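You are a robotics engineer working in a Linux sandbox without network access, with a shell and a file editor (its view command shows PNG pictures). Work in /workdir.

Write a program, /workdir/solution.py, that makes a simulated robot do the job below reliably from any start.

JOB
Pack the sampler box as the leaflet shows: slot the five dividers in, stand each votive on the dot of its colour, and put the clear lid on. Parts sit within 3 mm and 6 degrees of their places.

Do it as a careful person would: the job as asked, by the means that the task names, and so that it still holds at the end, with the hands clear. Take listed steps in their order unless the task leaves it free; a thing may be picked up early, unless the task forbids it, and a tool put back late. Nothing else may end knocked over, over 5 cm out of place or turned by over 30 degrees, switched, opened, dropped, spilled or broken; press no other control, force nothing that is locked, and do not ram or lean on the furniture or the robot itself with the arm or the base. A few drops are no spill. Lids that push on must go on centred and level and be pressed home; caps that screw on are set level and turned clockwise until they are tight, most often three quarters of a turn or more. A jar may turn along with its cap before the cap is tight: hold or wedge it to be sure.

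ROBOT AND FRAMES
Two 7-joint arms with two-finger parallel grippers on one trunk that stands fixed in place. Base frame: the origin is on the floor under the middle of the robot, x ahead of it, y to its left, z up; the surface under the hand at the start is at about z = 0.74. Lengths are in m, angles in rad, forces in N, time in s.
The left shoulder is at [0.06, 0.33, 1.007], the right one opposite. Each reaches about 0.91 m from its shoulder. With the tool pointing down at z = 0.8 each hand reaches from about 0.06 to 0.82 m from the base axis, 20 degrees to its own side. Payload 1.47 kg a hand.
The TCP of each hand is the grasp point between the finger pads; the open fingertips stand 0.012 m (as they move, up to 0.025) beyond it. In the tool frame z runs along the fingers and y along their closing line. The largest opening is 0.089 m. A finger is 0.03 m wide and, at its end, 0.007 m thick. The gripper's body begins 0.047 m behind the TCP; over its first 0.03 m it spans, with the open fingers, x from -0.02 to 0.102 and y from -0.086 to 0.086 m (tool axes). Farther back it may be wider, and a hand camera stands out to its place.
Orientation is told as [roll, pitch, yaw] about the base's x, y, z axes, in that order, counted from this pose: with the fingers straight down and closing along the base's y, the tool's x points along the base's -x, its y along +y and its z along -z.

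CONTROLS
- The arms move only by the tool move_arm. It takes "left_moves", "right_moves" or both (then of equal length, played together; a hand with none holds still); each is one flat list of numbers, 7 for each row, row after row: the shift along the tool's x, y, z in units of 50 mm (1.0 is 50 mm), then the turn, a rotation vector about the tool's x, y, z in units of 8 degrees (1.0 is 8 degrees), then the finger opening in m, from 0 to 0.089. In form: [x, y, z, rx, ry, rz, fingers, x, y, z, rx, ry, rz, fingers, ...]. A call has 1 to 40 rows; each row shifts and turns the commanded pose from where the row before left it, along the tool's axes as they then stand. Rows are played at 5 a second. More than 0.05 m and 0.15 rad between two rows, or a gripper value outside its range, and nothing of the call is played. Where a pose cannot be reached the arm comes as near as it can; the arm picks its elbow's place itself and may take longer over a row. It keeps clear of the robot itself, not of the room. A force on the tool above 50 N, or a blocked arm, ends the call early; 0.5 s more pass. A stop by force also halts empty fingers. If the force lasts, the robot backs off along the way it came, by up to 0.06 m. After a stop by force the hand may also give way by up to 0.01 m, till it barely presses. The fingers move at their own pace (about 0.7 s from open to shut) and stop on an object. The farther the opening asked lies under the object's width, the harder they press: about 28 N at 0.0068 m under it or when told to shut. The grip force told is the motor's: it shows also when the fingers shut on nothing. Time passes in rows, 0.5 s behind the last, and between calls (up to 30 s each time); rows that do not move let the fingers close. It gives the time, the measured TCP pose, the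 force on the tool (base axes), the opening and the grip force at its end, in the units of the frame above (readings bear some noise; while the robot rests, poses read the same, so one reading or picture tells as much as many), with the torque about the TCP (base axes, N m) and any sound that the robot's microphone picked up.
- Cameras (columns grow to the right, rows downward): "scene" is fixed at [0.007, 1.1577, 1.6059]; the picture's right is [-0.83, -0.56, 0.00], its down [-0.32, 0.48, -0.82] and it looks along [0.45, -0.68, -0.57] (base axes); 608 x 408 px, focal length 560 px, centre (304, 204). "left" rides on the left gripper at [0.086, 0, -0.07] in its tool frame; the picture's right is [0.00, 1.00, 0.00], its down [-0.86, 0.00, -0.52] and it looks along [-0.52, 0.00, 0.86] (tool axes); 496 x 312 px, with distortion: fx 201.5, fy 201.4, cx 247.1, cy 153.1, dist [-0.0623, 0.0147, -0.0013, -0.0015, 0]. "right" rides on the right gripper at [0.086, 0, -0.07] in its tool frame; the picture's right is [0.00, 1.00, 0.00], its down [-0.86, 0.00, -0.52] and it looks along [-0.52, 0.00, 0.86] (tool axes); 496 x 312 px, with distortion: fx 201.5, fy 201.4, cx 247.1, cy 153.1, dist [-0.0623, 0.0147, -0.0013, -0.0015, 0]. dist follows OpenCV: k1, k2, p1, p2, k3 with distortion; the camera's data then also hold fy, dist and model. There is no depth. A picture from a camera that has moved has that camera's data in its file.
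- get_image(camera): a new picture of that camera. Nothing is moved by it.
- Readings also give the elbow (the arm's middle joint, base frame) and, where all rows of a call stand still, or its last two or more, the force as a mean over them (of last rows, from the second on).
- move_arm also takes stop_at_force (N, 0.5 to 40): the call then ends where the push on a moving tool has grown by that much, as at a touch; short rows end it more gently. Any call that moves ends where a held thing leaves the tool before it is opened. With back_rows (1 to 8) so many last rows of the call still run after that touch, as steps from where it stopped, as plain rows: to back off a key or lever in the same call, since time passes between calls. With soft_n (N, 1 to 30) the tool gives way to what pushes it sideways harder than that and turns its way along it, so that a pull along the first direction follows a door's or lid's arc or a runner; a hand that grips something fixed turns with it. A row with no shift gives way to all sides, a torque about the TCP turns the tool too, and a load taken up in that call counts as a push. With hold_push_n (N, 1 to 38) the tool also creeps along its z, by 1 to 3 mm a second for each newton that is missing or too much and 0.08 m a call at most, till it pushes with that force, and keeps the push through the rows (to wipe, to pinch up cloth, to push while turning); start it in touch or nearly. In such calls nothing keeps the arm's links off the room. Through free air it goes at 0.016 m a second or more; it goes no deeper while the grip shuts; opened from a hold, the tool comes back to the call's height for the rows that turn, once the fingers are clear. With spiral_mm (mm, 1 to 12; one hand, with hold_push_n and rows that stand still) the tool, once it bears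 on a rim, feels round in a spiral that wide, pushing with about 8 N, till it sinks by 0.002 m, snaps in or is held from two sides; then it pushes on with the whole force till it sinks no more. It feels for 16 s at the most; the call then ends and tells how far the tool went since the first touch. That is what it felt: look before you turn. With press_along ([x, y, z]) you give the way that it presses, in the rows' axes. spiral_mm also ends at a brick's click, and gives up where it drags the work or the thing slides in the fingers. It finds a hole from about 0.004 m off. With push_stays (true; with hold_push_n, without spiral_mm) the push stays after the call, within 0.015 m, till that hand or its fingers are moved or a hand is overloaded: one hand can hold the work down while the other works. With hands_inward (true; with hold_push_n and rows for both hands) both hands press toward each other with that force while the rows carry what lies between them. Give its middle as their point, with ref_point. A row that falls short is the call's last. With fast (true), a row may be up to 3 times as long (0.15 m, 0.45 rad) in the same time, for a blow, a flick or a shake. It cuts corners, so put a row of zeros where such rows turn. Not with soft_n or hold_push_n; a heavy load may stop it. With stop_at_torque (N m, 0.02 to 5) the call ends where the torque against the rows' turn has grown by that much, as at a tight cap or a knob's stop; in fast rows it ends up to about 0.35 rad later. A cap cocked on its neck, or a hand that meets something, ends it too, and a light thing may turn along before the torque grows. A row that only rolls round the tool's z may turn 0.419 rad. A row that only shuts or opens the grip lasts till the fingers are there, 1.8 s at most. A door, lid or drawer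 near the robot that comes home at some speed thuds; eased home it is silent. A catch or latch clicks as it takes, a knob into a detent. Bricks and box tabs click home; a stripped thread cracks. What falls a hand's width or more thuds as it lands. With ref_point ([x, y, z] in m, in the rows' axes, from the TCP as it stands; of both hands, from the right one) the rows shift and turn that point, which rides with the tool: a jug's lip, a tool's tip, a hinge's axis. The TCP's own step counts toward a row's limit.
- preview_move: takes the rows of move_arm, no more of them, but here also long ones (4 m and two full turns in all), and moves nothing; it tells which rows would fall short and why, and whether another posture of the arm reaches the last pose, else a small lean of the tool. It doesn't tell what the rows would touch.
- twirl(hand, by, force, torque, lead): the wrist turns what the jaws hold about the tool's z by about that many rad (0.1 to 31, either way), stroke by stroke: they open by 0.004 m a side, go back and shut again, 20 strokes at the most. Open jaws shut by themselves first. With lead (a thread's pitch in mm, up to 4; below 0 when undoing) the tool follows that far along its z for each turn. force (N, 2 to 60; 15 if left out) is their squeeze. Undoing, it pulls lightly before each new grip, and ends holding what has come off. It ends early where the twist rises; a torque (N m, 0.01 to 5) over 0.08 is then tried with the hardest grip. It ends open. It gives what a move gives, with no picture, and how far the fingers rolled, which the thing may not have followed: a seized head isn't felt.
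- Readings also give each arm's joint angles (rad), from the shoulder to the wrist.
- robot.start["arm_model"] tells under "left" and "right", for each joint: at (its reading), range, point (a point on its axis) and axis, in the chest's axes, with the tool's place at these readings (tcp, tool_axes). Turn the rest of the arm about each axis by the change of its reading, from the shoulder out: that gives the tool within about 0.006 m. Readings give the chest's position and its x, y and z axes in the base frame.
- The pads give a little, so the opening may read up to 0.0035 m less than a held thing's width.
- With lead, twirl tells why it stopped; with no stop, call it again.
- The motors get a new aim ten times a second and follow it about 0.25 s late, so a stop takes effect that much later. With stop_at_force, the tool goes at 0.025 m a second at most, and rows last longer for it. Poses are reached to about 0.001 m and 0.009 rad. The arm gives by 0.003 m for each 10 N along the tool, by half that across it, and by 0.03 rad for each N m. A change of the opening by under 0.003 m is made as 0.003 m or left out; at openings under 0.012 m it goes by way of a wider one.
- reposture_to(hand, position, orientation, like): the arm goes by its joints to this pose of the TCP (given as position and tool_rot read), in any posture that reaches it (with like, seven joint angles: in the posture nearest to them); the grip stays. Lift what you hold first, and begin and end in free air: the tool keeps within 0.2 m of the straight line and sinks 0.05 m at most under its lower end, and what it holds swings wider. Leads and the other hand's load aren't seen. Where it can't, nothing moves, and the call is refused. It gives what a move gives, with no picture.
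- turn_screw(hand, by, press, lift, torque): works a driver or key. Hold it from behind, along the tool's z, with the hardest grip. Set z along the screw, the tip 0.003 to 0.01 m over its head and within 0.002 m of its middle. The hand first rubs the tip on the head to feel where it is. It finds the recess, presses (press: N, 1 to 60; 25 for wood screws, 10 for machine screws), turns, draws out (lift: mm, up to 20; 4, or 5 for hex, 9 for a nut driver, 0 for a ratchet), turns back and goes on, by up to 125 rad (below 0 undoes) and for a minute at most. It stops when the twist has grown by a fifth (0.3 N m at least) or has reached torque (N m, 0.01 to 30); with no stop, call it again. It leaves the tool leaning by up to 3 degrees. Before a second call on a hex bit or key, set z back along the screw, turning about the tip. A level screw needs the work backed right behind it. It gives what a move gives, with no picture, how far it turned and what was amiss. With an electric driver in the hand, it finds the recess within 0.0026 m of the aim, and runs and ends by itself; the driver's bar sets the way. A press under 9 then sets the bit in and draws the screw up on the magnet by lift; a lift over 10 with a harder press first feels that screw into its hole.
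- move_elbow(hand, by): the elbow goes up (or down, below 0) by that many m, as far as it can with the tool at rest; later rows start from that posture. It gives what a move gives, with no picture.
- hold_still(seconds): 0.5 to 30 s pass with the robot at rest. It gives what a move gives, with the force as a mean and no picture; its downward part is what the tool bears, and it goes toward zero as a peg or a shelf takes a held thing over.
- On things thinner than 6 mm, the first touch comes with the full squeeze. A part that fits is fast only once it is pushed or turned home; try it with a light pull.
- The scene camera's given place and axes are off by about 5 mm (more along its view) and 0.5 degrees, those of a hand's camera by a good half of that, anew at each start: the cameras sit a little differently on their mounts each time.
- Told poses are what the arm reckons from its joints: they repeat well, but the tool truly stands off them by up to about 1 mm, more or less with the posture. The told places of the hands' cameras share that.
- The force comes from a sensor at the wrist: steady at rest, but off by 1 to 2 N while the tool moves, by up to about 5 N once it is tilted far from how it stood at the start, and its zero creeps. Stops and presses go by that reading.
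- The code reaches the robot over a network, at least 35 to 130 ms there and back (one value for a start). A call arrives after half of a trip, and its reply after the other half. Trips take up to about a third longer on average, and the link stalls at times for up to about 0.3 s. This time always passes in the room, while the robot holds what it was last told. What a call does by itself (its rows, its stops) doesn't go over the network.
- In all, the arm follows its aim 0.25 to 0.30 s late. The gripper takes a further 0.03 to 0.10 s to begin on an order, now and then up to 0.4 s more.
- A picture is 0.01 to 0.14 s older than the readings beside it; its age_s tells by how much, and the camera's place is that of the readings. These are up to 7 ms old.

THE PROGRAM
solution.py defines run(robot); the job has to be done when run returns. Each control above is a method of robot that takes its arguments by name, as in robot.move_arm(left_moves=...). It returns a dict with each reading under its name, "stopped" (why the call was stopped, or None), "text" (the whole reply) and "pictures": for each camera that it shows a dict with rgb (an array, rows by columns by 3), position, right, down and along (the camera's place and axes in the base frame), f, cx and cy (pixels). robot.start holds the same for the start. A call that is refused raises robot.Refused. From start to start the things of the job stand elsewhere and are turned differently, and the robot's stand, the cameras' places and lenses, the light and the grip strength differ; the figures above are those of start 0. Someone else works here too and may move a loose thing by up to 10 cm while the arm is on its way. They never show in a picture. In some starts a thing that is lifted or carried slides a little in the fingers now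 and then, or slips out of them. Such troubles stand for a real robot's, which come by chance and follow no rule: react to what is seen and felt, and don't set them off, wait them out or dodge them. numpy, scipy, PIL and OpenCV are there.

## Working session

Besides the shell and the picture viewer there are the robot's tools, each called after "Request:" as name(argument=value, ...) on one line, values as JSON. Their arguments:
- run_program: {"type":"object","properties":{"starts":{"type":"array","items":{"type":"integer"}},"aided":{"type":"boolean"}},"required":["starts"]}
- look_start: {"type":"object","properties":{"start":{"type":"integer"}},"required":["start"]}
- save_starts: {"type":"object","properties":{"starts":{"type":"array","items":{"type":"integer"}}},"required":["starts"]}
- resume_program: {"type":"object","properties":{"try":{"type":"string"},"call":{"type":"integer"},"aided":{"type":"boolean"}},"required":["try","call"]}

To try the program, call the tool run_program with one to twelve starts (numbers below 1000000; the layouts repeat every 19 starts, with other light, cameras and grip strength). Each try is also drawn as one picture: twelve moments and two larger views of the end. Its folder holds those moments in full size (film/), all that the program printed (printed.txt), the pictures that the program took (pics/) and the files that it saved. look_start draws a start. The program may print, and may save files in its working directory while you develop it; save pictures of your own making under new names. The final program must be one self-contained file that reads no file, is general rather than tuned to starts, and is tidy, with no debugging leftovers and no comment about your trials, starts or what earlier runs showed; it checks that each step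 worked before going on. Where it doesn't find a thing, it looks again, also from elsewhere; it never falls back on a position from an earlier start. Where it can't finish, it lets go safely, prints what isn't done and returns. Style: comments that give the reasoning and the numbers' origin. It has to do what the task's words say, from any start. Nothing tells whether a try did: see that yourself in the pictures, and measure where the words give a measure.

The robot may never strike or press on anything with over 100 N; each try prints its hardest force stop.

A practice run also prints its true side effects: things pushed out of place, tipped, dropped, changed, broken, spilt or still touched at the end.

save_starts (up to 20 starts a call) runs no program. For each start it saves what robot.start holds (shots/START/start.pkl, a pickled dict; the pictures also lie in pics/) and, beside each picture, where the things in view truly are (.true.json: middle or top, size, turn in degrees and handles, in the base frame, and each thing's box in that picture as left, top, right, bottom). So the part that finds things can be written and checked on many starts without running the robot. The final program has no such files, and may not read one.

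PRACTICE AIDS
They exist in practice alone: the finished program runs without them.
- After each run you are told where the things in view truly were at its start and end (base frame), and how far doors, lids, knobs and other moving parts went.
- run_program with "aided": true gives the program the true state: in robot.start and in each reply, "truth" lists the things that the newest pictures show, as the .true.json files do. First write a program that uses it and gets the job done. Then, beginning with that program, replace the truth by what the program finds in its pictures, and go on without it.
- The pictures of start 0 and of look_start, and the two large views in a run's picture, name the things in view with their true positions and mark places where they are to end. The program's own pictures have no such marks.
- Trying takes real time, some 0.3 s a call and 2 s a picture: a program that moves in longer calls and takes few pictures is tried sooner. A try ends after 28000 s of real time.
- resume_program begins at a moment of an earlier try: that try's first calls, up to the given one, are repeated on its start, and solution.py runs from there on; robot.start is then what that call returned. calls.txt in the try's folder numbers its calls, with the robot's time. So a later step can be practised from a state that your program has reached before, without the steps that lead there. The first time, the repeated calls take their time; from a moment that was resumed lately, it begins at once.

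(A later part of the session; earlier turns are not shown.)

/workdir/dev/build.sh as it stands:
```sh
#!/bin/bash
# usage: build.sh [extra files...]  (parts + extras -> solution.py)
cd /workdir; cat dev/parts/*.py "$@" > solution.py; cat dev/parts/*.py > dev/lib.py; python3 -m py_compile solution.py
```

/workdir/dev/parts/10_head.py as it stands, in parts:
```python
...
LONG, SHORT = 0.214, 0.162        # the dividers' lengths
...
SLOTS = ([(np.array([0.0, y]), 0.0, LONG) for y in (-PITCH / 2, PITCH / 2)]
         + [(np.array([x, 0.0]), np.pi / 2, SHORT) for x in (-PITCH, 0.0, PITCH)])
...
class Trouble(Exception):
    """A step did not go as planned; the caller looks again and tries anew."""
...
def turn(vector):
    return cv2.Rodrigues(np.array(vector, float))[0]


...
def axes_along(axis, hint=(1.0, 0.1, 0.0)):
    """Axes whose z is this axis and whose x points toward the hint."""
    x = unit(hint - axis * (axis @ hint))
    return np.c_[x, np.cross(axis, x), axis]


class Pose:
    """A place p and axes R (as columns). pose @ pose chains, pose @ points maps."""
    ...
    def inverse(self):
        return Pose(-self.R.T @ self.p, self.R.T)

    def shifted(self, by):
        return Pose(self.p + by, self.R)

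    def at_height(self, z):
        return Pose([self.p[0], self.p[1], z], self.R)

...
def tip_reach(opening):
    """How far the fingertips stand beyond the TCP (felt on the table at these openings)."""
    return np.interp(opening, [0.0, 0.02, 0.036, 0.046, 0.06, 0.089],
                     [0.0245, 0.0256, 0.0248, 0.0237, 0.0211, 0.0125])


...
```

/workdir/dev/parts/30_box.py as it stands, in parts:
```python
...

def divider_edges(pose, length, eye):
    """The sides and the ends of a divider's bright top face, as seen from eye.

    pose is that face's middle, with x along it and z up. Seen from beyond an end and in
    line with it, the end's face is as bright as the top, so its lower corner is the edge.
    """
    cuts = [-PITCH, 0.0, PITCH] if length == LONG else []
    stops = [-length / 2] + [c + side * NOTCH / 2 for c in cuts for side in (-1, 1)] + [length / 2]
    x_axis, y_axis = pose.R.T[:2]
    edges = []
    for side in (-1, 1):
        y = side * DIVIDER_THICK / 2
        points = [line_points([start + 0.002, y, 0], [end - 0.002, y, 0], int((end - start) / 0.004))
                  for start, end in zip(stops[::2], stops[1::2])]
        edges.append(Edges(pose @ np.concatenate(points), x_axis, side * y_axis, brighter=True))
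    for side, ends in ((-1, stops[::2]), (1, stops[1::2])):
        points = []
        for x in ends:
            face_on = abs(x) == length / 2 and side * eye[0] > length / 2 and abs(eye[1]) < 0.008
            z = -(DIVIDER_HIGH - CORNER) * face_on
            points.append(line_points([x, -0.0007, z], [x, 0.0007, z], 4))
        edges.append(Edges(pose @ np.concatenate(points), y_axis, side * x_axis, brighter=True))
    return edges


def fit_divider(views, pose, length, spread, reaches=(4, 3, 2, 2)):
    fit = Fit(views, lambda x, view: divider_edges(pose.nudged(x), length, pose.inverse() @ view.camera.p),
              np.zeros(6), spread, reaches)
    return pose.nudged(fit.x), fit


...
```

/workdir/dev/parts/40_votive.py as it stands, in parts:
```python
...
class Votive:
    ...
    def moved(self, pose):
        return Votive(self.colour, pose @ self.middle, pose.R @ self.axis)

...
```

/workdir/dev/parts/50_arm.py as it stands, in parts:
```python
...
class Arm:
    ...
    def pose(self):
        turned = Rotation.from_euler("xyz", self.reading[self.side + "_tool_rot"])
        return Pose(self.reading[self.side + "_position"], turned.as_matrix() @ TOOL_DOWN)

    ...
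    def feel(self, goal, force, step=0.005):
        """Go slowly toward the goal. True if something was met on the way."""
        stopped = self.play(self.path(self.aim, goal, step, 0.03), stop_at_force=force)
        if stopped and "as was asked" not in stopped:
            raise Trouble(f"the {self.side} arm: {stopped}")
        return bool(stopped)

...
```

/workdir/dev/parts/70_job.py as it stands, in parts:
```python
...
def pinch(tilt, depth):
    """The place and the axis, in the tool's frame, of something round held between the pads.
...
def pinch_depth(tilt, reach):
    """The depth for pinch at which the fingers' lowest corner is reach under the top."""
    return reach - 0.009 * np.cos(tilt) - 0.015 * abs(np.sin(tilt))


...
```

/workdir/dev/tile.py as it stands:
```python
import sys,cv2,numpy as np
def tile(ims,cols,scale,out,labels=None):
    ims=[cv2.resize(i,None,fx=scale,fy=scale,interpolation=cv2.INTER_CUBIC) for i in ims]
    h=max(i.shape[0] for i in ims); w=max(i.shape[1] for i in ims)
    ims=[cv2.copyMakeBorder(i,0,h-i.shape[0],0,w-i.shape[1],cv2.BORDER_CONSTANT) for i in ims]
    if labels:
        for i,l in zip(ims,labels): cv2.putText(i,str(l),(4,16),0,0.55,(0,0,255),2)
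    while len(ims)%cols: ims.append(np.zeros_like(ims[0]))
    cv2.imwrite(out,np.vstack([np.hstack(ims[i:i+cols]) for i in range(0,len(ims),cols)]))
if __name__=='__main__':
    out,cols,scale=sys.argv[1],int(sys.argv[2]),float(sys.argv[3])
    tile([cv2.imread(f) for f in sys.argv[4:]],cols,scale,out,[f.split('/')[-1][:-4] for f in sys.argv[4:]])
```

```bash
cd /workdir/dev; cat parts/50_arm.py parts/60_scene.py
```

```text
# -------------------------------------------------------------------------- motion
# From the arm's model: the lengths from shoulder to elbow and on to the wrist, the angle
# by which the forearm's axis dips under that second line, and where the wrist's middle
# lies from the TCP. Of the full span of 0.649 m the last 15 mm are left unused, since an
# arm that is almost straight is slow and coarse.
UPPER_ARM, FOREARM, FOREARM_DIP = 0.2977, 0.3512, 0.2225
WRIST_BACK, WRIST_SIDE, ARM_SPAN = 0.247, 0.076, 0.634
# The last joint ends at 3.05 rad, and beyond 2.45 rad the arm swings its elbow out
# to spare it, which could bring the forearm to the wall beside the table.
MOST_TWIST = 2.45
OVER_ALL = BOARD + VOTIVE_HIGH + WICK + 0.010     # what is carried passes above this height
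CARRY_HEIGHT = TABLE + 0.135      # the TCP's least height on the way; it also gives a good view


class Arm:
    """One arm with its camera.

    The tool's orientation is planned as a lean from the vertical and a twist about
    it. Twist 0 has the camera on the side away from the shoulder, which is the middle
    of the last joint's range; paths never twist through the half turn.
    """

    def __init__(self, robot, side, tint):
        self.robot, self.side, self.tint = robot, side, tint
        start = robot.start
        model = start["arm_model"][side]
        chest = Pose(start["chest position"], np.array(start["chest axes"]).T)
        self.shoulder = chest @ model["point"][0]
        self.first_joint_sense = np.sign(model["axis"][0][2])
        self.last_joint_sense = -np.sign(np.dot(model["axis"][6], model["tool_axes"][2]))
        self.reading = start
        # The commanded pose, from which rows count. The camera's place has less noise
        # than the tool's reading.
        self.aim = camera_pose(start["pictures"][side]) @ TOLD_MOUNT.inverse()
        self.opening = WIDE_OPEN
        self.mount = TOLD_MOUNT
        self.load_hull = np.zeros((0, 3))         # corners of what it holds, in the tool's axes

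    @property
    def pose(self):
        turned = Rotation.from_euler("xyz", self.reading[self.side + "_tool_rot"])
        return Pose(self.reading[self.side + "_position"], turned.as_matrix() @ TOOL_DOWN)

    @property
    def width(self):
        return self.reading[self.side + "_grip_width"]

    @property
    def joints(self):
        return self.reading[self.side + "_joint angles"]

    def bearing(self, point):
        return np.arctan2(point[1] - self.shoulder[1], point[0] - self.shoulder[0])

    def posed(self, point, twist=0.0, lean=0.0):
        """The tool at a point with this twist, leaning away from the shoulder."""
        bearing = self.bearing(point)
        return Pose(point, turn(lean * heading(bearing - np.pi / 2))
                    @ turn_z(bearing + np.pi + twist) @ TOOL_DOWN)

    def posture(self, pose):
        """With the elbow up: the span from shoulder to wrist, the wrist's bend, the twist."""
        along = pose.R[:, 2]
        flange = forearm = pose.p - WRIST_BACK * along - self.shoulder
        for _ in range(4):
            side = unit(forearm - along * (forearm @ along))
            wrist = flange - WRIST_SIDE * side
            span, out = np.linalg.norm(wrist), unit(wrist)
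            dip = FOREARM_DIP + np.arccos(np.clip(
                (span ** 2 + FOREARM ** 2 - UPPER_ARM ** 2) / (2 * span * FOREARM), -1, 1))
            forearm = np.cos(dip) * out - np.sin(dip) * unit(UP - out * out[2])
        twist = np.arctan2(np.cross(pose.R[:, 0], side) @ along, pose.R[:, 0] @ side)
        return span, np.arccos(np.clip(forearm @ along, -1, 1)) * np.sign(side @ out), twist

    def reaches(self, pose):
        # A wrist that is nearly straight swings wildly for a small turn of the tool.
        span, bend, twist = self.posture(pose)
        return 0.22 < span < ARM_SPAN and bend > 0.35 and abs(twist) < MOST_TWIST

    def path(self, start, goal, step, turn_step):
        """Poses along a straight line, with the twist kept within the last joint's range."""
        twist0, twist1 = self.posture(start)[2], self.posture(goal)[2]
        lean0, lean1 = (Rotation.from_matrix(turn_between(-UP, pose.R[:, 2])).as_rotvec()
                        for pose in (start, goal))
        joint = self.last_joint_sense * self.joints[6]
        if start is self.aim:
            twist0 = joint + wrap(twist0 - joint)
        yaw0, yaw1 = (Pose(R=turn(-lean) @ pose.R).yaw for pose, lean in ((start, lean0), (goal, lean1)))
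        swing = twist1 - twist0 + wrap(yaw1 - yaw0 - twist1 + twist0)
        size = max(np.linalg.norm(goal.p - start.p) / step,
                   (abs(swing) + np.linalg.norm(lean1 - lean0)) / turn_step)
        # Starting and ending at half speed keeps the load from jerking in the fingers.
        pace = np.r_[0.5, np.ones(int(size)), 0.5] if size > 0.5 else np.ones(1)
        return [Pose(start.p + share * (goal.p - start.p),
                     turn(lean0 + share * (lean1 - lean0)) @ turn_z(yaw0 + share * swing)
                     @ turn_z(np.pi) @ TOOL_DOWN)
                for share in np.cumsum(pace) / pace.sum()]

    def play(self, poses, **options):
        """Send the poses as rows. Gives the reason if the call was stopped."""
        for first in range(0, len(poses), 40):
            rows = []
            for pose in poses[first:first + 40]:
                step = self.aim.step_to(pose)
                rows += [*step[:3] / 0.05, *step[3:] / np.radians(8), self.opening]
                self.aim = pose
            self.reading = self.robot.move_arm(**{self.side + "_moves": [float(v) for v in rows]}, **options)
            miss = self.aim.step_to(self.pose)
            if (self.reading["stopped"] or np.linalg.norm(miss[:3]) > 0.004
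                    or np.linalg.norm(miss[3:]) > 0.03):
                self.aim = self.pose  # as the robot itself does after a stop
                return self.reading["stopped"] or "fell short"
            # The pose is reached in steps of 1 mm, so only part of a miss is a true offset.
            self.aim = self.aim.nudged(0.3 * miss)
        return None

    def move(self, *goals, step=0.04, turn_step=0.14):
        """Go through free air by way of these poses and come to rest."""
        poses = [self.aim]
        for goal in goals:
            poses += self.path(poses[-1], goal, step, turn_step)
        stopped = self.play(poses[1:] + poses[-1:])
        if stopped:
            raise Trouble(f"the {self.side} arm: {stopped}")

    def reposture(self, goal):
        """Go by the joints to a high pose, into the plain posture with the elbow up.

        Left to itself the elbow drifts, and the first joint may then run into its end.
        """
        like = [self.first_joint_sense * self.bearing(goal.p), 0.2, 0.0, 1.7, 0.0, 1.2,
                self.last_joint_sense * self.posture(goal)[2]]
        try:
            self.reading = self.robot.reposture_to(
                hand=self.side, position=goal.p.tolist(), like=[float(q) for q in like],
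                orientation=Rotation.from_matrix(goal.R @ TOOL_DOWN).as_euler("xyz").tolist())
        except self.robot.Refused:
            return self.move(goal)
        self.aim = self.pose if self.reading["stopped"] else goal

    def lifted(self, pose):
        """The pose raised till the gripper and its load pass over everything on the table."""
        lowest = (pose @ np.r_[gripper_corners(self.opening), self.load_hull])[:, 2].min()
        return pose.shifted(UP * max(0.0, CARRY_HEIGHT - pose.p[2], OVER_ALL - lowest))

    def feel(self, goal, force, step=0.005):
        """Go slowly toward the goal. True if something was met on the way."""
        stopped = self.play(self.path(self.aim, goal, step, 0.03), stop_at_force=force)
        if stopped and "as was asked" not in stopped:
            raise Trouble(f"the {self.side} arm: {stopped}")
        return bool(stopped)

    def grip(self, opening):
        self.opening = opening
        self.play([self.aim] * 2)
        return self.width

    def look(self):
        picture = self.robot.get_image(camera=self.side)["pictures"][self.side]
        tool = camera_pose(picture) @ TOLD_MOUNT.inverse()
        return View(picture, tool, self.mount, self.width, self.tint)

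    def viewpoint(self, target, distance, twist, lean=0.0, slant=0.35):
        """A pose that shows the target, slant rad from the tool's z toward the fingers.

        The fingers hide what lies beyond 0.65 rad. The tool leans more if it has to.
        """
        for extra in np.arange(0, 0.9, 0.05):
            axes = self.posed(target, twist, lean + extra).R
            ray = axes @ [-np.sin(slant), 0, np.cos(slant)]
            pose = Pose(target - distance * ray - axes @ self.mount.p, axes)
            if pose.p[2] < CARRY_HEIGHT:
                pose = pose.shifted(ray * (CARRY_HEIGHT - pose.p[2]) / ray[2])
            if self.reaches(pose):
                return pose
        return None


def table_tint(picture):
    """The camera's colour cast, from the grey table, which fills much of the picture."""
    pixels = np.asarray(picture["rgb"], float)[:200].reshape(-1, 3)
    brightest, darkest = pixels.max(1), pixels.min(1)
    grey = np.median(pixels[(darkest > 0.75 * brightest) & (brightest > 90) & (brightest < 245)], axis=0)
    return grey / grey.mean()


# ------------------------------------------------------------ what is where: the scene
# Where to aim a wide view (x, y, twist) when something is sought. Together they cover
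# the table from two or three sides; the first three show where the votives are laid out.
STATIONS = {"left": [(0.62, 0.22, 1.57), (0.62, 0.33, 0.0), (0.62, 0.40, -1.57), (0.42, 0.25, 0.0),
                     (0.45, 0.05, 1.0), (0.80, 0.50, 0.0), (0.45, 0.55, -1.0)],
            "right": [(0.58, -0.03, 1.57), (0.62, -0.27, -1.57), (0.62, -0.30, 0.0), (0.42, -0.15, 0.0),
                      (0.62, -0.40, 1.57), (0.45, -0.45, 1.0)]}
PARKING = {"left": ([0.33, 0.45, 1.02], -0.8), "right": ([0.30, -0.36, 1.02], 0.8)}
WHOLE_TABLE = ([0.22, -0.62], [1.0, 0.76])


class Scene:
    """Keeps track of the things on the table, and moves the arms about among them."""

    def __init__(self, robot):
        self.left, self.right = self.arms = [
            Arm(robot, side, table_tint(robot.start["pictures"][side])) for side in ("left", "right")]
        self.working = None       # the arm that is not parked
        self.box = self.lid = self.leaflet = None
        self.dividers = []        # (pose, length) of those not yet in the box
        self.votives = []         # those not yet on their dots
        self.slotted = set()
        self.filled = {}          # cell index: its votive, in the box's frame

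    # ---- getting about
    def obstacles(self, but=None):
        clouds = [votive.cloud() for votive in self.votives + self.packed() if votive is not but]
        clouds += [block_cloud(pose, [-length / 2, -0.002, -DIVIDER_HIGH], [length / 2, 0.002, 0.0])
                   for pose, length in self.dividers if pose is not but]
        if self.box:
            clouds.append(block_cloud(self.box, [*-BASE_HALF, TABLE], [*BASE_HALF, RIM]))
        if self.lid and self.lid is not but:
            clouds.append(block_cloud(self.lid, [*-BASE_HALF, -LID_HIGH], [*BASE_HALF, 0.0]))
        if self.leaflet:
            clouds.append(leaflet_cloud(self.leaflet))
        return np.concatenate([np.zeros((0, 3)), *clouds])

    def packed(self):
        return [votive.moved(self.box) for votive in self.filled.values()]

    def park(self, arm):
        goal = arm.posed(*PARKING[arm.side])
        self.travel(arm, goal)
        arm.reposture(goal)

    def use(self, arm):
        """Only one arm is over the table at a time."""
        if self.working not in (arm, None):
            self.park(self.working)
        elif abs(arm.joints[2]) > 0.9 and not len(arm.load_hull):       # the elbow has drifted
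            self.park(arm)
        self.working = arm
        return arm

    def travel(self, arm, goal):
        """Up, across and down to the goal. The hand turns only well short of the leaflet."""
        if np.linalg.norm((goal.p - arm.aim.p)[:2]) < 0.015 and np.linalg.norm(arm.aim.step_to(goal)[3:]) < 0.15:
            return arm.move(goal)
        ends = [arm.lifted(arm.aim), arm.lifted(goal)]
        limit = self.leaflet.p[0] - 0.12 if self.leaflet else np.inf
        drawn_back = [pose.shifted([min(limit - pose.p[0], 0.0), 0, 0]) for pose in ends]
        arm.move(ends[0], *drawn_back, ends[1], goal)

    def view_of(self, arm, target, distance, twist):
        """A picture of the target from about this side, or None if the arm can't get there."""
        room = Room(self.obstacles(), BOARD, arm.opening)
        for change in (0.0, 0.4, -0.4, 0.8, -0.8):
            pose = arm.viewpoint(np.array(target, float), distance, twist + change)
            if pose and room.gap(arm.lifted(pose)) >= Room.PLENTY:
                self.travel(self.use(arm), arm.lifted(pose))
                return arm.look()
        return None

    def nearer_arms(self, point):
        return sorted(self.arms, key=lambda arm: np.linalg.norm(point - arm.shoulder))

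    def close_views(self, target, distance, twists):
        """Pictures of the target from these sides, one at a time."""
        arms = self.nearer_arms(target)
        arm = self.working if self.working and self.working.reaches(self.working.posed(target)) else arms[0]
        arm.opening = WIDE_OPEN
        return filter(None, (self.view_of(arm, target, distance, twist) for twist in twists))

    def wide_views(self, arms):
        """Pictures from all stations of these arms, one at a time."""
        for arm in arms:
            arm.opening = WIDE_OPEN
            yield from filter(None, (self.view_of(arm, [x, y, TABLE], 0.37, twist)
                                     for x, y, twist in STATIONS[arm.side]))

    # ---- the box
    def calibrate(self, arm):
        """Find the empty box, and measure the camera's mount on it from four sides."""
        views = [view for view in itertools.islice(self.wide_views([arm]), 1)]
        self.box = search_box(views[0]) or self.box or self.seek_box()
        for twist, distance in ((2.0, 0.24), (0.7, 0.26), (-0.7, 0.20), (-1.9, 0.24)):
            views += filter(None, [self.view_of(arm, self.box @ (FLOOR * UP), distance, twist)])
        mount, box, fit = fit_mount(views, TOLD_MOUNT, self.box)
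        D('mount', arm.side, np.round(fit.x[3:] * 1e3, 1), P(box), F(fit))
        if fit.support < 0.85 or len(views) < 4:
            self.box = None
            raise Trouble("the pictures of the box don't agree")
        arm.mount, self.box = mount, box
        self.leaflet = self.leaflet or find_leaflet(views)

    def see_box(self, view, hidden=(), guess=None):
        """Measure the box in this view, which the hulls hidden partly cover. True if it shows."""
        guess = guess or self.box
        cover = [votive.hull() for votive in self.votives] + [*hidden]
        cover += [votive.moved(guess).hull() for votive in self.filled.values()]
        cover += [divider_hull(slot_pose(guess, index), SLOTS[index][2]) for index in self.slotted]
        box, fit = fit_box([view.without(cover)], guess, self.filled)
        D('box', P(box), F(fit))
        if fit.support < 0.6 or fit.count < 25:
            return False
        self.box = box
        return True

    def seek_box(self):
        for view in self.wide_views([self.working] + [arm for arm in self.arms if arm is not self.working]):
            box = search_box(view, self.filled)
            if box and self.box and abs(wrap(box.yaw - self.box.yaw)) > np.pi / 2 and not self.filled:
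                box = box @ Pose(R=turn_z(np.pi))
            if box and self.see_box(view, guess=box):
                return self.box
        raise Trouble("the box is nowhere to be seen")

    def find_box(self, view, hidden=()):
        """Measure the box, which may have been moved since it was last seen."""
        before = self.box
        if not self.see_box(view, hidden):
            box = search_box(view.without(hidden), self.filled)
            if box and abs(wrap(box.yaw - before.yaw)) > np.pi / 2:
                box = box @ Pose(R=turn_z(np.pi))
            if not (box and self.see_box(view, hidden, box)):
                self.seek_box()
        if np.linalg.norm(self.box.p - before.p) > 0.008:
            raise Trouble("the box has been moved")

    def in_box(self, point, margin=0.0):
        return self.box and np.all(np.abs(self.box.inverse() @ point)[:2] < BASE_HALF + margin)

    # ---- the dividers and the lid
    def note_dividers(self, view, near):
        found = [(*fit_divider([view], pose, length, [0.003, 0.003, 1e-6, 1e-6, 1e-6, 0.03]), length)
                 for pose, length in search_dividers(view, near) if not self.in_box(pose.p)]
        for pose, fit, length in found:
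            D('divider', length, P(pose), F(fit))
            if fit.support > 0.82:
                self.dividers = [old for old in self.dividers if np.linalg.norm(old[0].p - pose.p) > 0.02]
                self.dividers.append((pose, length))

    def find_divider(self, length):
        """Of the loose dividers of this length, the one farthest from the lid."""
        def looks():
            for wide in self.wide_views([self.right, self.left]):
                near = wide.on_level(wide.centre, BOARD)
                hints = [pose.p for pose, _ in search_dividers(wide, near) if not self.in_box(pose.p)]
                if hints:
                    middle = np.median(hints, axis=0)
                    yield from ((view, middle) for view in self.close_views(middle, 0.28, (-1.57, 1.57)))

        search = looks()
        while not any(size == length for _, size in self.dividers):
            look = next(search, None)
            if look is None:
                raise Trouble("no divider of the next length is to be seen")
            self.note_dividers(*look)
        return min((pose for pose, size in self.dividers if size == length), key=lambda pose: pose.p[0])

    def measure_lid(self, near):
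        """Look at the lid from two sides, and from two more if its outline is not clear."""
        views = []
        for view in self.close_views(near.p, 0.21, (-1.3, 1.3, 0.0, -2.2)):
            views = views[-1:] + [view]
            hints = knob_hints(view, Chart(near.p - 0.13, near.p + 0.13, 0.002), near.p[2])
            if len(views) == 2 and hints:
                lid, fit = search_lid(views, min(hints, key=lambda hint: np.linalg.norm(hint.p - near.p)))
                D('lid', P(lid), F(fit))
                if fit.support > 0.5:
                    return lid
        return None

    def find_lid(self):
        def hints():
            yield from filter(None, [self.lid])
            for view in self.wide_views([self.right, self.left]):
                places = knob_hints(view, Chart(*WHOLE_TABLE, 0.002), BOARD + LID_HIGH)
                yield from [hint for hint in places if self.is_free_place(hint.p)][:2]

        self.lid = next(filter(None, map(self.measure_lid, hints())), None)
        if not self.lid:
            raise Trouble("the lid is nowhere to be seen")

    # ---- the votives
    def is_free_place(self, point):
        """Neither in the box nor on the leaflet, both of which bear coloured prints."""
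        behind, across, _ = self.leaflet.inverse() @ point if self.leaflet else (-1, 0, 0)
        return not self.in_box(point) and not (behind > 0.01 and abs(across) < LEAFLET_WIDE / 2)

    def note_votives(self, view, chart):
        """Bring the list of loose votives up to date in the part of the table that is charted."""
        hints = [hint for hint in votive_hints(view, chart) if self.is_free_place(hint.middle)]
        kept = []
        for votive in self.votives + hints:
            if any(np.linalg.norm((votive.middle - other.middle)[:2]) < 0.028 for other in kept):
                continue
            clear = in_front(view, votive, self.votives + hints + self.packed())
            if not chart.holds(votive.middle) or np.mean(clear.sees(clear.project(votive.hull()))) < 0.6:
                kept.append(votive)
                continue
            hinted = any(hint.colour == votive.colour and np.linalg.norm((hint.middle - votive.middle)[:2]) < 0.02
                         for hint in hints)
            fitted, fit = fit_votive([clear], votive, STANDING if votive.upright else KNOWN_TILT)
            fitted.sure = fit.support > 0.72 and np.linalg.norm(view.camera.p - fitted.middle) < 0.28
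            D('votive', V(fitted), F(fit), 'hinted' * hinted, 'old' * (votive in self.votives))
            if fit.support > 0.55 and (fitted.sure or not votive.sure):
                kept.append(fitted)
            elif hinted or fit.support > 0.55:
                votive.sure &= fit.support > 0.4
                kept.append(votive)
        self.votives = kept

    def votive_near(self, colour, place, within):
        near = [votive for votive in self.votives
                if votive.colour == colour and np.linalg.norm((votive.middle - place)[:2]) < within]
        return min(near, key=lambda votive: np.linalg.norm(votive.middle - place), default=None)

    def inspect(self, votive):
        """Look closely at a votive; if it doesn't stand, from more sides. Forget it if it is none."""
        views = []
        for view in self.close_views(votive.middle, 0.19, (0.0, -1.2, 1.2)):
            self.note_votives(view, Chart(votive.middle - 0.14, votive.middle + 0.14, 0.0025))
            votive = self.votive_near(votive.colour, votive.middle, 0.03) or votive
            if votive.sure and votive.upright:
                return
            views.append(in_front(view, votive, self.votives + self.packed()))
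        self.votives = [other for other in self.votives if other is not votive]
        if views:
            votive, fit = fit_any_votive(views, votive)
            D('inspected', V(votive), F(fit))
            if fit.support > 0.55:
                votive.sure = True
                self.votives.append(votive)

    def find_votive(self, colour, goal):
        """A votive of this colour that has been seen closely; the one nearest to the goal."""
        search = self.wide_views([self.left, self.right])
        for _ in range(40):
            votive = self.votive_near(colour, goal, np.inf)
            if votive and votive.sure:
                return votive
            if votive:
                self.inspect(votive)
                continue
            view = next(search, None)
            if view is None:
                break
            self.note_votives(view, Chart(*WHOLE_TABLE, 0.0025))
        raise Trouble(f"no {colour} votive is to be seen")

    def bare_spots(self, arm):
        """Places on the bare table before the box and the board, which both arms reach."""
        middle = np.array([0.40, 0.14, TABLE])
        view = self.view_of(arm, middle, 0.33, 0.0)
        chart = Chart(middle - [0.09, 0.2, 0], middle + [0.15, 0.26, 0], 0.0025)
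        self.note_votives(view, chart)
        pixels = view.project(chart.points(TABLE))
        grey = view.sees(pixels) & (view.sample(view.saturation, pixels) < 0.2) & (view.sample(view.value, pixels) > 0.2)
        room = ndimage.distance_transform_edt(np.pad(grey, 1))[1:-1, 1:-1] * chart.step
        spots = chart.points(TABLE)[::12, ::12][room[::12, ::12] > 0.04]
        cloud = self.obstacles()[:, :2]
        gaps = [min(np.linalg.norm(cloud - spot[:2], axis=1).min(), 0.1) for spot in spots]
        order = np.argsort([0.2 * np.linalg.norm(spot - middle) - gap for spot, gap in zip(spots, gaps)])
        return [spots[i] for i in order if gaps[i] > 0.045]
```

```bash
cd /workdir/dev; cat parts/70_job.py dbg.py util.py
```

```text
# ------------------------------------------------------------------------- the job
def pinch(tilt, depth):
    """The place and the axis, in the tool's frame, of something round held between the pads.

    The pads' middle, 9 mm behind the tips, lies on the axis, depth under the top. The
    thing is tilted about the closing line; above 0 the camera is on the upper side.
    """
    axis = np.array([np.sin(tilt), 0.0, -np.cos(tilt)])
    return (tip_reach(2 * VOTIVE_RADIUS) - 0.009) * UP + depth * axis, axis


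def pinch_depth(tilt, reach):
    """The depth for pinch at which the fingers' lowest corner is reach under the top."""
    return reach - 0.009 * np.cos(tilt) - 0.015 * abs(np.sin(tilt))


def votive_hold(colour, tilt, depth):
    top, axis = pinch(tilt, depth)
    return Votive(colour, top - axis * VOTIVE_HIGH / 2, axis)


def way_out(tool):
    """The direction nearest to straight up in which the open fingers pass what is between them."""
    return unit(UP - tool.R[:, 1] * tool.R[2, 1])


# A packed votive stands 22 mm above the dividers, so the fingers may cover 17 mm of it.
BOX_REACH = 0.017
# Between packed votives the fingers have room to open by 3 mm a side only.
NARROW, ROOMY = 2 * VOTIVE_RADIUS + 0.006, 2 * VOTIVE_RADIUS + 0.012
LEAST_GAP = 0.0018                # the arm reaches a pose to about 1 mm


class Job(Scene):
    """The steps. Each may be begun anew after a Trouble, with or without a load in the hand."""

    def __init__(self, robot):
        super().__init__(robot)
        self.hold = None          # how the working arm holds its load, in the tool's frame
        self.taken_at = None      # the tool's pose when it took the load
        self.spots = []
        self.closed = False

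    # ---- taking and letting go
    def take(self, arm, grasp, hold, hull, widths, clear_at):
        """From just over the grasp: go down, shut the fingers, check the width and lift."""
        out = way_out(grasp)
        arm.move(grasp.shifted(out * clear_at))
        if arm.feel(grasp, 5):
            raise Trouble("the fingers met something on the way down")
        opening = arm.opening
        if not widths[0] < arm.grip(0.0) < widths[1]:
            arm.grip(opening)
            raise Trouble("the fingers did not find the part")
        self.hold, self.taken_at, self.least_width, arm.load_hull = hold, grasp, widths[0], hull
        arm.move(grasp.shifted(out * (clear_at + 0.015)), step=0.012)
        self.check_load(arm)

    def check_load(self, arm):
        if arm.width < self.least_width:
            raise Trouble("the part slipped out of the fingers")

    def let_go(self, arm, opening, rise):
        arm.grip(opening)
        self.hold, arm.load_hull = None, arm.load_hull[:0]
        arm.move(arm.aim.shifted(way_out(arm.aim) * rise), step=0.02)

    def recover(self):
        """Back out upward, with the load if it is still there."""
        arm = self.working
        if self.hold and arm.grip(0.0) < self.least_width:
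            self.hold, arm.load_hull = None, arm.load_hull[:0]
        out = way_out(arm.aim)
        arm.move(arm.aim.shifted(out * (arm.lifted(arm.aim).p[2] - arm.aim.p[2]) / out[2]), step=0.015)

    # ---- the dividers
    def take_divider(self, index):
        length = SLOTS[index][2]
        divider = self.find_divider(length)
        # With the near end 81 mm from the TCP, the camera looks straight down on that end.
        # The tips go 17 mm down its faces.
        hold = Pose([SHORT / 2 - length / 2, 0.0, tip_reach(0.0) - 0.017], turn([np.pi, 0.0, 0.0]))

        def grasp_at(pose):
            return min((pose @ Pose(R=turn_z(half)) @ hold.inverse() for half in (0, np.pi)),
                       key=lambda tool: abs(arm.posture(tool)[2] + 0.3))

        arm = self.use(self.nearer_arms(divider.p)[0])
        arm.opening = 0.008       # the lid stands 18 mm from the nearest divider
        self.travel(arm, grasp_at(divider).shifted(0.06 * UP) @ Pose([0.02, 0.0, 0.0]))
        self.dividers = [item for item in self.dividers if item[0] is not divider]
        divider, fit = fit_divider([arm.look()], divider, length, [0.003, 0.003, 1e-4, 1e-6, 1e-6, 0.03])
        D('rack', P(divider), F(fit))
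        if fit.support < 0.7:
            self.dividers = []
            raise Trouble("the divider is no longer where it was")
        self.take(arm, grasp_at(divider), hold, divider_hull(hold, length), (0.0012, 0.005), 0.045)

    def insert_divider(self, index):
        arm, length = self.working, SLOTS[index][2]

        def slot():
            poses = [slot_pose(self.box, index) @ Pose(R=turn_z(half)) for half in (0, np.pi)]
            return min(poses, key=lambda pose: cost(pose @ self.hold.inverse()))

        def cost(tool):
            return abs(arm.posture(tool)[2]) + 10 * (not arm.reaches(tool)) - (tool.R[:, 0] @ arm.aim.R[:, 0] > 0.99)

        self.travel(arm, (slot() @ self.hold.inverse()).shifted(UP * (DIVIDER_HIGH + 0.010)))
        for look in range(7):
            self.check_load(arm)
            view = arm.look()
            held, fit = fit_divider([view], view.tool @ self.hold, length, [0.003, 0.001, 0.0005, 1e-6, 0.005, 0.01])
            self.hold = view.tool.inverse() @ held
            self.find_box(view, [divider_hull(held, length)])
            ends = slot().inverse() @ (held @ np.array([[-length / 2, 0, 0], [length / 2, 0, 0]]))
            D('held', P(self.hold), F(fit), 'rel', P(slot().inverse() @ held))
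            # The grooves' funnels catch 1.3 mm to either side, and less lengthwise.
            if look and abs(ends[:, 0].mean()) < 0.0006 and np.abs(ends[:, 1]).max() < 0.0007:
                break
            arm.move((slot() @ self.hold.inverse()).shifted(UP * (DIVIDER_HIGH + 0.003)))
        seat = slot() @ self.hold.inverse()
        arm.feel(arm.aim.at_height(seat.p[2] - 0.002), 6, 0.003)
        self.check_load(arm)
        D('inserted', P(slot().inverse() @ arm.pose @ self.hold), arm.reading[arm.side + '_force'], arm.reading[arm.side + '_wrist_torque'])
        if arm.pose.p[2] - seat.p[2] > 0.002:
            raise Trouble("the divider did not go home")
        self.let_go(arm, 0.016, 0.05)

    def divider_is_in(self, index):
        """Seen from the side, a divider that stands proud or askew misses its model."""
        arm, slot = self.working, slot_pose(self.box, index)
        across = wrap(arm.posture(Pose(slot.p, slot.R @ TOOL_DOWN))[2] + np.pi / 2, np.pi)
        arm.opening = WIDE_OPEN
        view = self.view_of(arm, slot.p, 0.2, across)
        self.find_box(view, [divider_hull(slot, SLOTS[index][2])])
        slot = slot_pose(self.box, index)
        pose, fit = fit_divider([view], slot, SLOTS[index][2], [0.001, 0.0004, 0.002, 1e-6, 0.02, 0.003])
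        D('seat', P(slot.inverse() @ pose), F(fit))
        return fit.support > 0.6 and np.linalg.norm(pose.p - slot.p) < 0.0025

    def slot_divider(self, index):
        if not self.hold:
            self.take_divider(index)
        self.insert_divider(index)
        if not self.divider_is_in(index):
            D("NOT SEEN IN SLOT")
        self.slotted.add(index)

    # ---- the votives
    def best_pose(self, arm, hold, votive, room):
        """(gap, pose): the roomiest pose in reach at which the held votive is this one."""
        best, in_tool = (-np.inf, -np.inf, None), hold.frame.inverse()
        for spin in np.radians(np.arange(0, 360, 3)):
            tool = votive.frame @ Pose(R=turn_z(spin)) @ in_tool
            if tool.R[2, 2] > -0.3 or abs(tool.R[2, 1]) > 0.5:
                continue
            if arm.reaches(tool) and arm.reaches(tool.shifted(0.085 * way_out(tool))):
                gap = room.gap(tool)
                turning = np.linalg.norm(arm.aim.step_to(tool)[3:]) + abs(arm.posture(tool)[2])
                merit = min(gap, 0.007) - 0.0002 * turning - 0.004 * abs(tool.R[2, 1])
                best = max(best, (merit, gap, tool), key=lambda item: item[0])
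        return best[1:]

    def on_dot(self, index):
        return Votive(CELLS[index][1], cell_point(self.box, index, FLOOR + VOTIVE_HIGH / 2))

    def room_at(self, votive, opening):
        lowest = votive.hull()[:, 2].min()
        return Room(self.obstacles(but=votive), TABLE if lowest < TABLE + 0.004 else BOARD, opening)

    def set_down_poses(self, arm, hold, lying):
        """(votive, tool) for setting the held votive down on the bare table."""
        axes = ring(8) if lying else [UP]
        for spot, axis in itertools.product(self.spots[:6], axes):
            votive = Votive(hold.colour, spot + UP * (VOTIVE_RADIUS - 0.0008 if lying else VOTIVE_HIGH / 2), axis)
            gap, tool = self.best_pose(arm, hold, votive, self.room_at(votive, ROOMY))
            if gap > 0.004:
                yield votive, tool

    def plan_grasp(self, votive, index):
        """(arm, hold): a grasp that also fits in the box, else one for a stop on the table."""
        at_start = self.room_at(votive, NARROW if self.in_box(votive.middle) else ROOMY)
        in_box = Room(self.obstacles(but=votive), BOARD, NARROW)
        arms = sorted(self.arms, key=lambda arm: arm is not self.working)
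        plans = []
        for tilt, arm in itertools.product(np.radians([0, 10, 20, -10]), arms):
            hold = votive_hold(votive.colour, tilt, pinch_depth(tilt, BOX_REACH))
            gap = self.best_pose(arm, hold, votive, at_start)[0]
            if gap > LEAST_GAP:
                gap = min(gap, self.best_pose(arm, hold, self.on_dot(index), in_box)[0])
            plans.append((min(gap, 0.0035) - 0.002 * abs(tilt) - 0.0006 * (arm is not self.working), gap, arm, hold))
        plans = [plan for plan in plans if plan[1] > LEAST_GAP]
        if plans:
            return max(plans, key=lambda plan: plan[0])[2:]
        self.spots = self.bare_spots(self.nearer_arms(votive.middle)[0])
        for arm, tilt, depth in itertools.product(arms, np.radians(np.arange(-40, 150, 10)),
                                                  [0.010] if votive.upright else [0.022, 0.012, 0.034, 0.043]):
            hold = votive_hold(votive.colour, tilt, depth)
            gap = self.best_pose(arm, hold, votive, at_start)[0]
            if gap > LEAST_GAP:
                plans.append((min(gap, 0.006) - 0.002 * abs(tilt), arm, hold))
        plans.sort(key=lambda plan: -plan[0])
        for lying in (False, True):
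            for _, arm, hold in plans:
                if next(self.set_down_poses(arm, hold, lying), None):
                    return arm, hold
        raise Trouble(f"the {votive.colour} votive can't be taken where it is")

    def take_votive(self, index):
        votive = self.find_votive(CELLS[index][1], self.on_dot(index).middle)
        arm, hold = self.plan_grasp(votive, index)
        self.use(arm).opening = NARROW if self.in_box(votive.middle) else ROOMY
        gap, grasp = self.best_pose(arm, hold, votive, self.room_at(votive, arm.opening))
        D('plan', arm.side, V(votive), 'hold', V(hold), 'gap %.1f' % (gap * 1e3))
        self.travel(arm, grasp.shifted(0.085 * way_out(grasp)))
        self.note_votives(arm.look(), Chart(votive.middle - 0.14, votive.middle + 0.14, 0.0025))
        votive = self.votive_near(votive.colour, votive.middle, 0.008)
        if not (votive and votive.sure):
            raise Trouble("the votive is no longer where it was")
        gap, grasp = self.best_pose(arm, hold, votive, self.room_at(votive, arm.opening))
        if gap < LEAST_GAP / 2:
            raise Trouble("there is no longer room round the votive")
        self.travel(arm, grasp.shifted(0.085 * way_out(grasp)))
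        self.votives.remove(votive)
        self.take(arm, grasp, hold, hold.hull(), (0.031, 0.041), 0.045)

    def see_held_votive(self, arm):
        self.check_load(arm)
        view = arm.look()
        # The pads fix its place and its axis along the closing line; it can slip in their plane.
        held, fit = fit_votive([view], self.hold.moved(view.tool), [0.005, 0.005, 0.005, 0.1, 0.1], 0.005)
        D('held', V(held.moved(view.tool.inverse())), F(fit))
        if fit.support > 0.6:
            self.hold = held.moved(view.tool.inverse())
        return view

    def lower(self, arm, tool):
        """Set the load down, with the tool at this pose."""
        arm.move(arm.aim.shifted((tool.p - arm.aim.p) * [1, 1, 0]))
        touched = arm.feel(tool.shifted(-0.0005 * UP), 5)
        self.check_load(arm)
        D('lowered', touched, P(tool.inverse() @ arm.pose), arm.reading[arm.side + '_force'])
        if arm.pose.p[2] - tool.p[2] > 0.003:
            raise Trouble("the votive met something on the way down")

    def set_votive_in(self, index):
        """True if the held votive could be stood on its dot."""
        arm = self.working
        for look in range(3):
            gap, tool = self.best_pose(arm, self.hold, self.on_dot(index), Room(self.obstacles(), BOARD, NARROW))
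            D('place gap %.1f' % (gap * 1e3))
            if gap < LEAST_GAP * 0.7:
                return False
            self.travel(arm, tool.shifted(UP * (OVER_ALL - FLOOR)))
            if look < 2:
                view = self.see_held_votive(arm)
                self.find_box(view, [self.hold.moved(view.tool).hull()])
        self.lower(arm, tool)
        self.let_go(arm, NARROW, 0.085)
        self.filled[index] = self.on_dot(index).moved(self.box.inverse())
        self.check_votives([arm.look()], [index])
        return True

    def set_votive_aside(self):
        arm = self.working
        self.see_held_votive(arm)
        self.spots = self.spots or self.bare_spots(arm)
        choices = itertools.chain(*(self.set_down_poses(arm, self.hold, lying) for lying in (False, True)))
        votive, tool = next(choices, (None, None))
        if not votive:
            raise Trouble("there is no place to set the votive down")
        D('aside', V(votive))
        self.travel(arm, arm.lifted(tool))
        self.see_held_votive(arm)
        gap, tool = self.best_pose(arm, self.hold, votive, self.room_at(votive, ROOMY))
        self.travel(arm, tool.shifted(0.03 * UP))
        self.lower(arm, tool)
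        self.let_go(arm, ROOMY, 0.06)
        self.votives.append(votive)
        self.spots = []

    def check_votives(self, views, indices):
        """Those of these cells whose votive is off its dot count as empty again."""
        self.find_box(views[-1])
        for index in indices:
            guess = self.filled[index].moved(self.box)
            votive, fit = fit_votive([in_front(view, guess, self.packed()) for view in views], guess,
                                     [0.004, 0.004, 0.0005, 1e-6, 1e-6], 0.005)
            off = np.linalg.norm((votive.middle - self.on_dot(index).middle)[:2])
            D('check', index, V(votive.moved(self.box.inverse())), F(fit), 'off %.1f' % (off * 1e3))
            self.filled[index] = votive.moved(self.box.inverse())

    def stand_votive(self, index):
        # A far or toppled votive is first set down on the table, at most twice, and taken anew.
        for _ in range(4):
            if not self.hold:
                self.take_votive(index)
            if self.set_votive_in(index):
                return
            self.set_votive_aside()
        raise Trouble("no grasp fits between the votives")

    # ---- the lid
    def take_lid(self):
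        self.find_lid()
        room = Room(self.obstacles(but=self.lid), self.lid.p[2], 0.04)
        plans = []
        for arm, tilt, spin in itertools.product(self.arms, np.radians([0, 8, 16]), np.radians(np.arange(0, 360, 10))):
            top, axis = pinch(tilt, pinch_depth(tilt, 0.019))
            hold = Pose(top - KNOB_HIGH * axis, axes_along(axis) @ turn_z(spin))
            grasp, seat = self.lid @ hold.inverse(), self.lid_seat(arm, hold) @ hold.inverse()
            if all(arm.reaches(pose) and arm.reaches(pose.shifted(0.08 * UP)) and room.gap(pose) > 0.003
                   for pose in (grasp, seat)):
                cost = 10 * tilt + abs(np.cos(spin)) + 0.3 * sum(abs(arm.posture(pose)[2]) for pose in (grasp, seat))
                plans.append((cost, arm, hold))
        if not plans:
            raise Trouble("the lid is out of reach")
        _, arm, hold = min(plans, key=lambda plan: plan[0])
        self.use(arm).opening = 0.04
        self.travel(arm, (self.lid @ hold.inverse()).shifted(0.07 * UP))
        lid, fit = fit_lid([arm.look()], self.lid, [0.003, 0.003, 0.0005, 1e-6, 1e-6, 0.02], (4, 3, 2))
        D('lid before', P(lid), F(fit), 'hold', P(hold))
        if fit.support < 0.45:
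            raise Trouble("the lid is no longer where it was")
        self.lid = None
        self.take(arm, lid @ hold.inverse(), hold, lid_hull(hold), (0.018, 0.028), 0.03)

    def lid_seat(self, arm, hold):
        def cost(lid):
            tool = lid @ hold.inverse()
            return abs(arm.posture(tool)[2]) + 10 * (not arm.reaches(tool)) - (tool.R[:, 0] @ arm.aim.R[:, 0] > 0.99)

        return min((self.box @ flat_pose(0, 0, half, LEDGE + LID_HIGH) for half in (0, np.pi)), key=cost)

    def put_lid_on(self):
        if not self.hold:
            self.take_lid()
        arm = self.working
        self.travel(arm, (self.lid_seat(arm, self.hold) @ self.hold.inverse()).shifted(UP * (OVER_ALL - LEDGE)))
        for look in range(7):
            self.check_load(arm)
            view = arm.look()
            held, fit = fit_lid([view], view.tool @ self.hold, [0.002, 0.002, 0.002, 0.02, 0.02, 0.02], (4, 3, 2))
            self.hold = view.tool.inverse() @ held
            self.find_box(view)
            seat = self.lid_seat(arm, self.hold)
            corners = lid_hull(seat.inverse() @ held) - lid_hull(Pose())
            D('held lid', P(self.hold), F(fit), 'rel', P(seat.inverse() @ held))
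            if look and np.abs(corners[::2, :2]).max() < 0.0008:
                break
            arm.move((seat @ self.hold.inverse()).shifted(UP * (RIM - LEDGE + 0.005)), step=0.012)
        seat = seat @ self.hold.inverse()
        arm.feel(arm.aim.at_height(seat.p[2] - 0.004), 10, 0.003)
        D('lid down', P(seat.inverse() @ arm.pose), arm.reading[arm.side + '_force'], arm.reading[arm.side + '_wrist_torque'])
        if arm.pose.p[2] - seat.p[2] > 0.003:
            raise Trouble("the lid did not go down over the rim")
        self.let_go(arm, 0.04, 0.07)
        view = arm.look()
        lid, fit = fit_lid([view], self.lid_seat(arm, Pose()), [0.002, 0.002, 0.002, 0.02, 0.02, 0.02])
        D('lid on', P(self.box.inverse() @ lid), F(fit))
        self.closed = True

    # ---- all in order
    def attempt(self, step, *arguments):
        for _ in range(6):
            try:
                return step(*arguments)
            except Trouble as trouble:
                print(f"{step.__name__}{list(arguments) if arguments and isinstance(arguments[0], int) else ''}: {trouble}")
                self.recover()
        raise Trouble("too many tries")

    def survey(self):
        for view in itertools.islice(self.wide_views([self.left]), 3):
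            self.note_votives(view, Chart(*WHOLE_TABLE, 0.0025))

    def work(self):
        for arm in self.arms:
            arm.reposture(arm.posed(*PARKING[arm.side]))
        self.attempt(self.calibrate, self.left)
        self.attempt(self.survey)
        self.attempt(self.calibrate, self.right)
        for index in range(len(SLOTS)):
            self.attempt(self.slot_divider, index)
        for index in range(len(CELLS)):
            self.attempt(self.stand_votive, index)
        self.attempt(self.put_lid_on)


def run(robot):
    job = Job(robot)
    try:
        job.work()
    except Trouble as trouble:
        print("not finished:", trouble)
    job.park(job.working)


# ---- DEBUG
import pickle as _pk, time as _time, builtins as _bi
_LOG=[]
_OUT=open('dbg.txt','w')
def D(*a): _bi.print(*a,file=_OUT,flush=True)
def print(*a): D('PRINT',*a); _bi.print(*a)
_LAST={}
class _Spy:
    def __init__(s,r): s._r=r
    def __getattr__(s,n): return getattr(s._r,n)
    def get_image(s,**k):
        r=s._r.get_image(**k); _LAST['r']=r; return r
_look=Arm.look
def _dlook(self,*a,**k):
    v=_look(self,*a,**k)
    import inspect
    tag='/'.join(f.function for f in inspect.stack()[1:4])
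    pic=_LAST['r']['pictures'][self.side]
    _LOG.append(dict(tag=tag,side=self.side,rgb=v.rgb.astype(np.uint8),cam={k:pic[k] for k in ('f','fy','cx','cy','dist') if k in pic},tool=(v.tool.p,v.tool.R),mount=(self.mount.p,self.mount.R),width=self.width,tint=self.tint,t=self.reading['time_s'],truth=_LAST['r'].get('truth')))
    D('  [pic %d %s %s t=%.0f cpu=%.0f]'%(len(_LOG)-1,self.side,tag,self.reading['time_s'],_time.process_time()))
    return v
Arm.look=_dlook
_play=Arm.play
def _dplay(self,poses,**o):
    s=_play(self,poses,**o); r=self.reading
    m=poses[-1].step_to(self.pose)
    D('  mv %s n=%d t=%.1f p=%s miss=%s %s F=%s w=%.4f/%.0f el=%s q=%s %s %s'%(self.side[0],len(poses),r['time_s'],np.round(self.pose.p*1e3,1).tolist(),np.round(m[:3]*1e3,1).tolist(),np.round(np.degrees(m[3:]),1).tolist(),r[self.side+'_force'],self.width,r[self.side+'_grip_force'],np.round(r[self.side+'_elbow'],2).tolist(),np.round(r[self.side+'_joint angles'],1).tolist(),(s or '')[:150],[l for l in r['text'].split('\n') if 'sound' in l or 'heard' in l] or ''))
    return s
Arm.play=_dplay
def P(pose): return '(%.1f %.1f %.1f | %.2f %.2f %.2f)'%(*pose.p*1e3,*np.degrees(Rotation.from_matrix(pose.R).as_euler('xyz')))
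def F(fit): return 'sup %.2f n %d doubt %s'%(fit.support,fit.count,np.round(fit.doubt*1e3,2).tolist())
def V(v): return '%s(%.1f %.1f %.1f | %.2f %.2f %.2f)%s'%(v.colour,*v.middle*1e3,*v.axis,'!'*bool(v.sure))
_run=run
def run(robot):
    t=_time.process_time()
    try: _run(_Spy(robot))
    except Exception:
        import traceback; D(traceback.format_exc()); _bi.print(traceback.format_exc()[-400:])
    finally:
        _pk.dump(_LOG,open('log.pkl','wb')); D('cpu',_time.process_time()-t)
import sys,glob,pickle,json; sys.path.insert(0,'/workdir/dev')
from lib import *
from tile import tile
np.set_printoptions(suppress=True,linewidth=200,precision=4)
CAM=dict(f=201.5,fy=201.4,cx=247.1,cy=153.1,dist=[-0.0623,0.0147,-0.0013,-0.0015,0])
def rundir(run): return sorted(glob.glob(f'/workdir/runs/{run}*'))[0]
def load(run): return pickle.load(open(rundir(run)+'/log.pkl','rb'))
def mk(l,mount=None): return View(dict(l.get('cam',CAM),rgb=l['rgb']),Pose(*l['tool']),Pose(*l['mount']) if mount is None else mount,l['width'],l['tint'])
def P(pose): return '(%.1f %.1f %.1f | %.2f %.2f %.2f)'%(*pose.p*1e3,*np.degrees(Rotation.from_matrix(pose.R).as_euler('xyz')))
def F(fit): return 'sup %.2f n %d doubt %s'%(fit.support,fit.count,np.round(fit.doubt*1e3,2).tolist())
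def bgr(v,s=1): return cv2.resize(np.clip(v.rgb,0,255).astype(np.uint8)[...,::-1],None,fx=s,fy=s,interpolation=cv2.INTER_CUBIC)
def dots(im,v,pts,s,col=(0,0,255),r=1):
    for u in v.project(np.asarray(pts).reshape(-1,3)): cv2.circle(im,tuple(np.clip(np.round((u+.5)*s-.5),-999,9999).astype(int).tolist()),r,col,-1)
    return im
def ortho(v,frame,w,h,res):
    a,b=np.meshgrid((np.arange(int(w/res))+.5)*res-w/2,(np.arange(int(h/res))+.5)*res-h/2)
    return np.clip(v.sample(v.rgb,v.project(frame@np.dstack([a,-b,0*a])),cv2.INTER_CUBIC),0,255).astype(np.uint8)[...,::-1].copy()
NOM=Pose([0.0863,0,-0.0698],Rotation.from_euler('zyx',[90,-31.15,0],degrees=True).as_matrix())
def old(l,m):
    cam=camera_pose(l['pic']); return View(l['pic'],cam@NOM.inverse(),NOM.nudged(m),0.089,np.ones(3))
def loads(n,pre=('009','010','011')):
    for p in pre:
        g=glob.glob(f'/workdir/runs/{p}_start{n}/log.pkl')
        if g: return pickle.load(open(g[0],'rb'))
def V(v): return '%s(%.1f %.1f %.1f | %.2f %.2f %.2f)%s'%(v.colour,*v.middle*1e3,*v.axis,'!'*bool(v.sure))
import lib
lib.P,lib.F,lib.V=P,F,V
lib.D=lambda *a:None
def loadr(run,n): return pickle.load(open(f'/workdir/runs/{run}_start{n}/log.pkl','rb'))
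```

```bash
cd /workdir/dev; python3 - <<'E'
import re
p='parts/70_job.py'; s=open(p).read()
def rep(a,b,cnt=1):
    global s
    assert s.count(a)==cnt,(a,s.count(a)); s=s.replace(a,b)
rep('''        self.taken_at = None      # the tool's pose when it took the load
''','''        self.taken_at = None      # the tool's pose when it took the load
        self.least_width = 0.0    # an opening under this means that the load is gone
''')
rep('''        if arm.feel(grasp, 5):
            raise Trouble("the fingers met something on the way down")
        opening = arm.opening
''','''        arm.feel(grasp, 5)
        short_by = arm.pose.inverse() @ grasp.p
        if np.linalg.norm(short_by) > 0.003:
            raise Trouble("the fingers met something on the way down")
        hold = hold.shifted(short_by * [1, 0, 1])       # the closing fingers centre it along y
        opening = arm.opening
''')
rep('''        # With the near end 81 mm from the TCP, the camera looks straight down on that end.
        # The tips go 17 mm down its faces.
        hold = Pose([SHORT / 2 - length / 2, 0.0, tip_reach(0.0) - 0.017], turn([np.pi, 0.0, 0.0]))
''','''        # Held 81 mm from one end, the fingers pass between the dividers that cross it. Tilted
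        # by 7 degrees, the camera stands 6 mm short of that end and sees it as one sharp edge.
        top, axis = pinch(0.12, pinch_depth(0.12, 0.015))
        hold = Pose(top, axes_along(axis, (1.0, 0.0, 0.0))) @ Pose([SHORT / 2 - length / 2, 0.0, 0.0])
''')
rep('''        arm, length = self.working, SLOTS[index][2]

        def slot():''','''        arm, length, as_taken = self.working, SLOTS[index][2], self.hold

        def slot():''')
rep('''fit_divider([view], view.tool @ self.hold, length, [0.003, 0.001, 0.0005, 1e-6, 0.005, 0.01])''',
    '''fit_divider([view], view.tool @ as_taken, length, [0.003, 0.001, 0.0003, 1e-6, 0.003, 0.01])''')
rep('''abs(ends[:, 0].mean()) < 0.0006 and np.abs(ends[:, 1]).max() < 0.0007''','''abs(ends[:, 0].mean()) < 0.0006 and np.abs(ends[:, 1]).max() < 0.0009''')
rep('''        if arm.pose.p[2] - seat.p[2] > 0.002:
            raise Trouble("the divider did not go home")''','''        if arm.pose.p[2] - seat.p[2] > 0.005:
            raise Trouble("the divider did not go home")''')
open(p,'w').write(s)
p='parts/40_votive.py'; s=open(p).read()
rep('''    @property
    def frame(self):''','''    def shifted(self, by):
        return self.moved(Pose(by))

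    @property
    def frame(self):''')
open(p,'w').write(s)
p='parts/30_box.py'; s=open(p).read()
rep('''def divider_edges(pose, length, eye):
    """The sides and the ends of a divider's bright top face, as seen from eye.
''','''def divider_edges(pose, length, eye):
    """The sides and the ends of a divider's bright top face, as seen from eye.
''')
open(p,'w').write(s)
E
./build.sh dev/dbg.py
```

```text
(no output)
```

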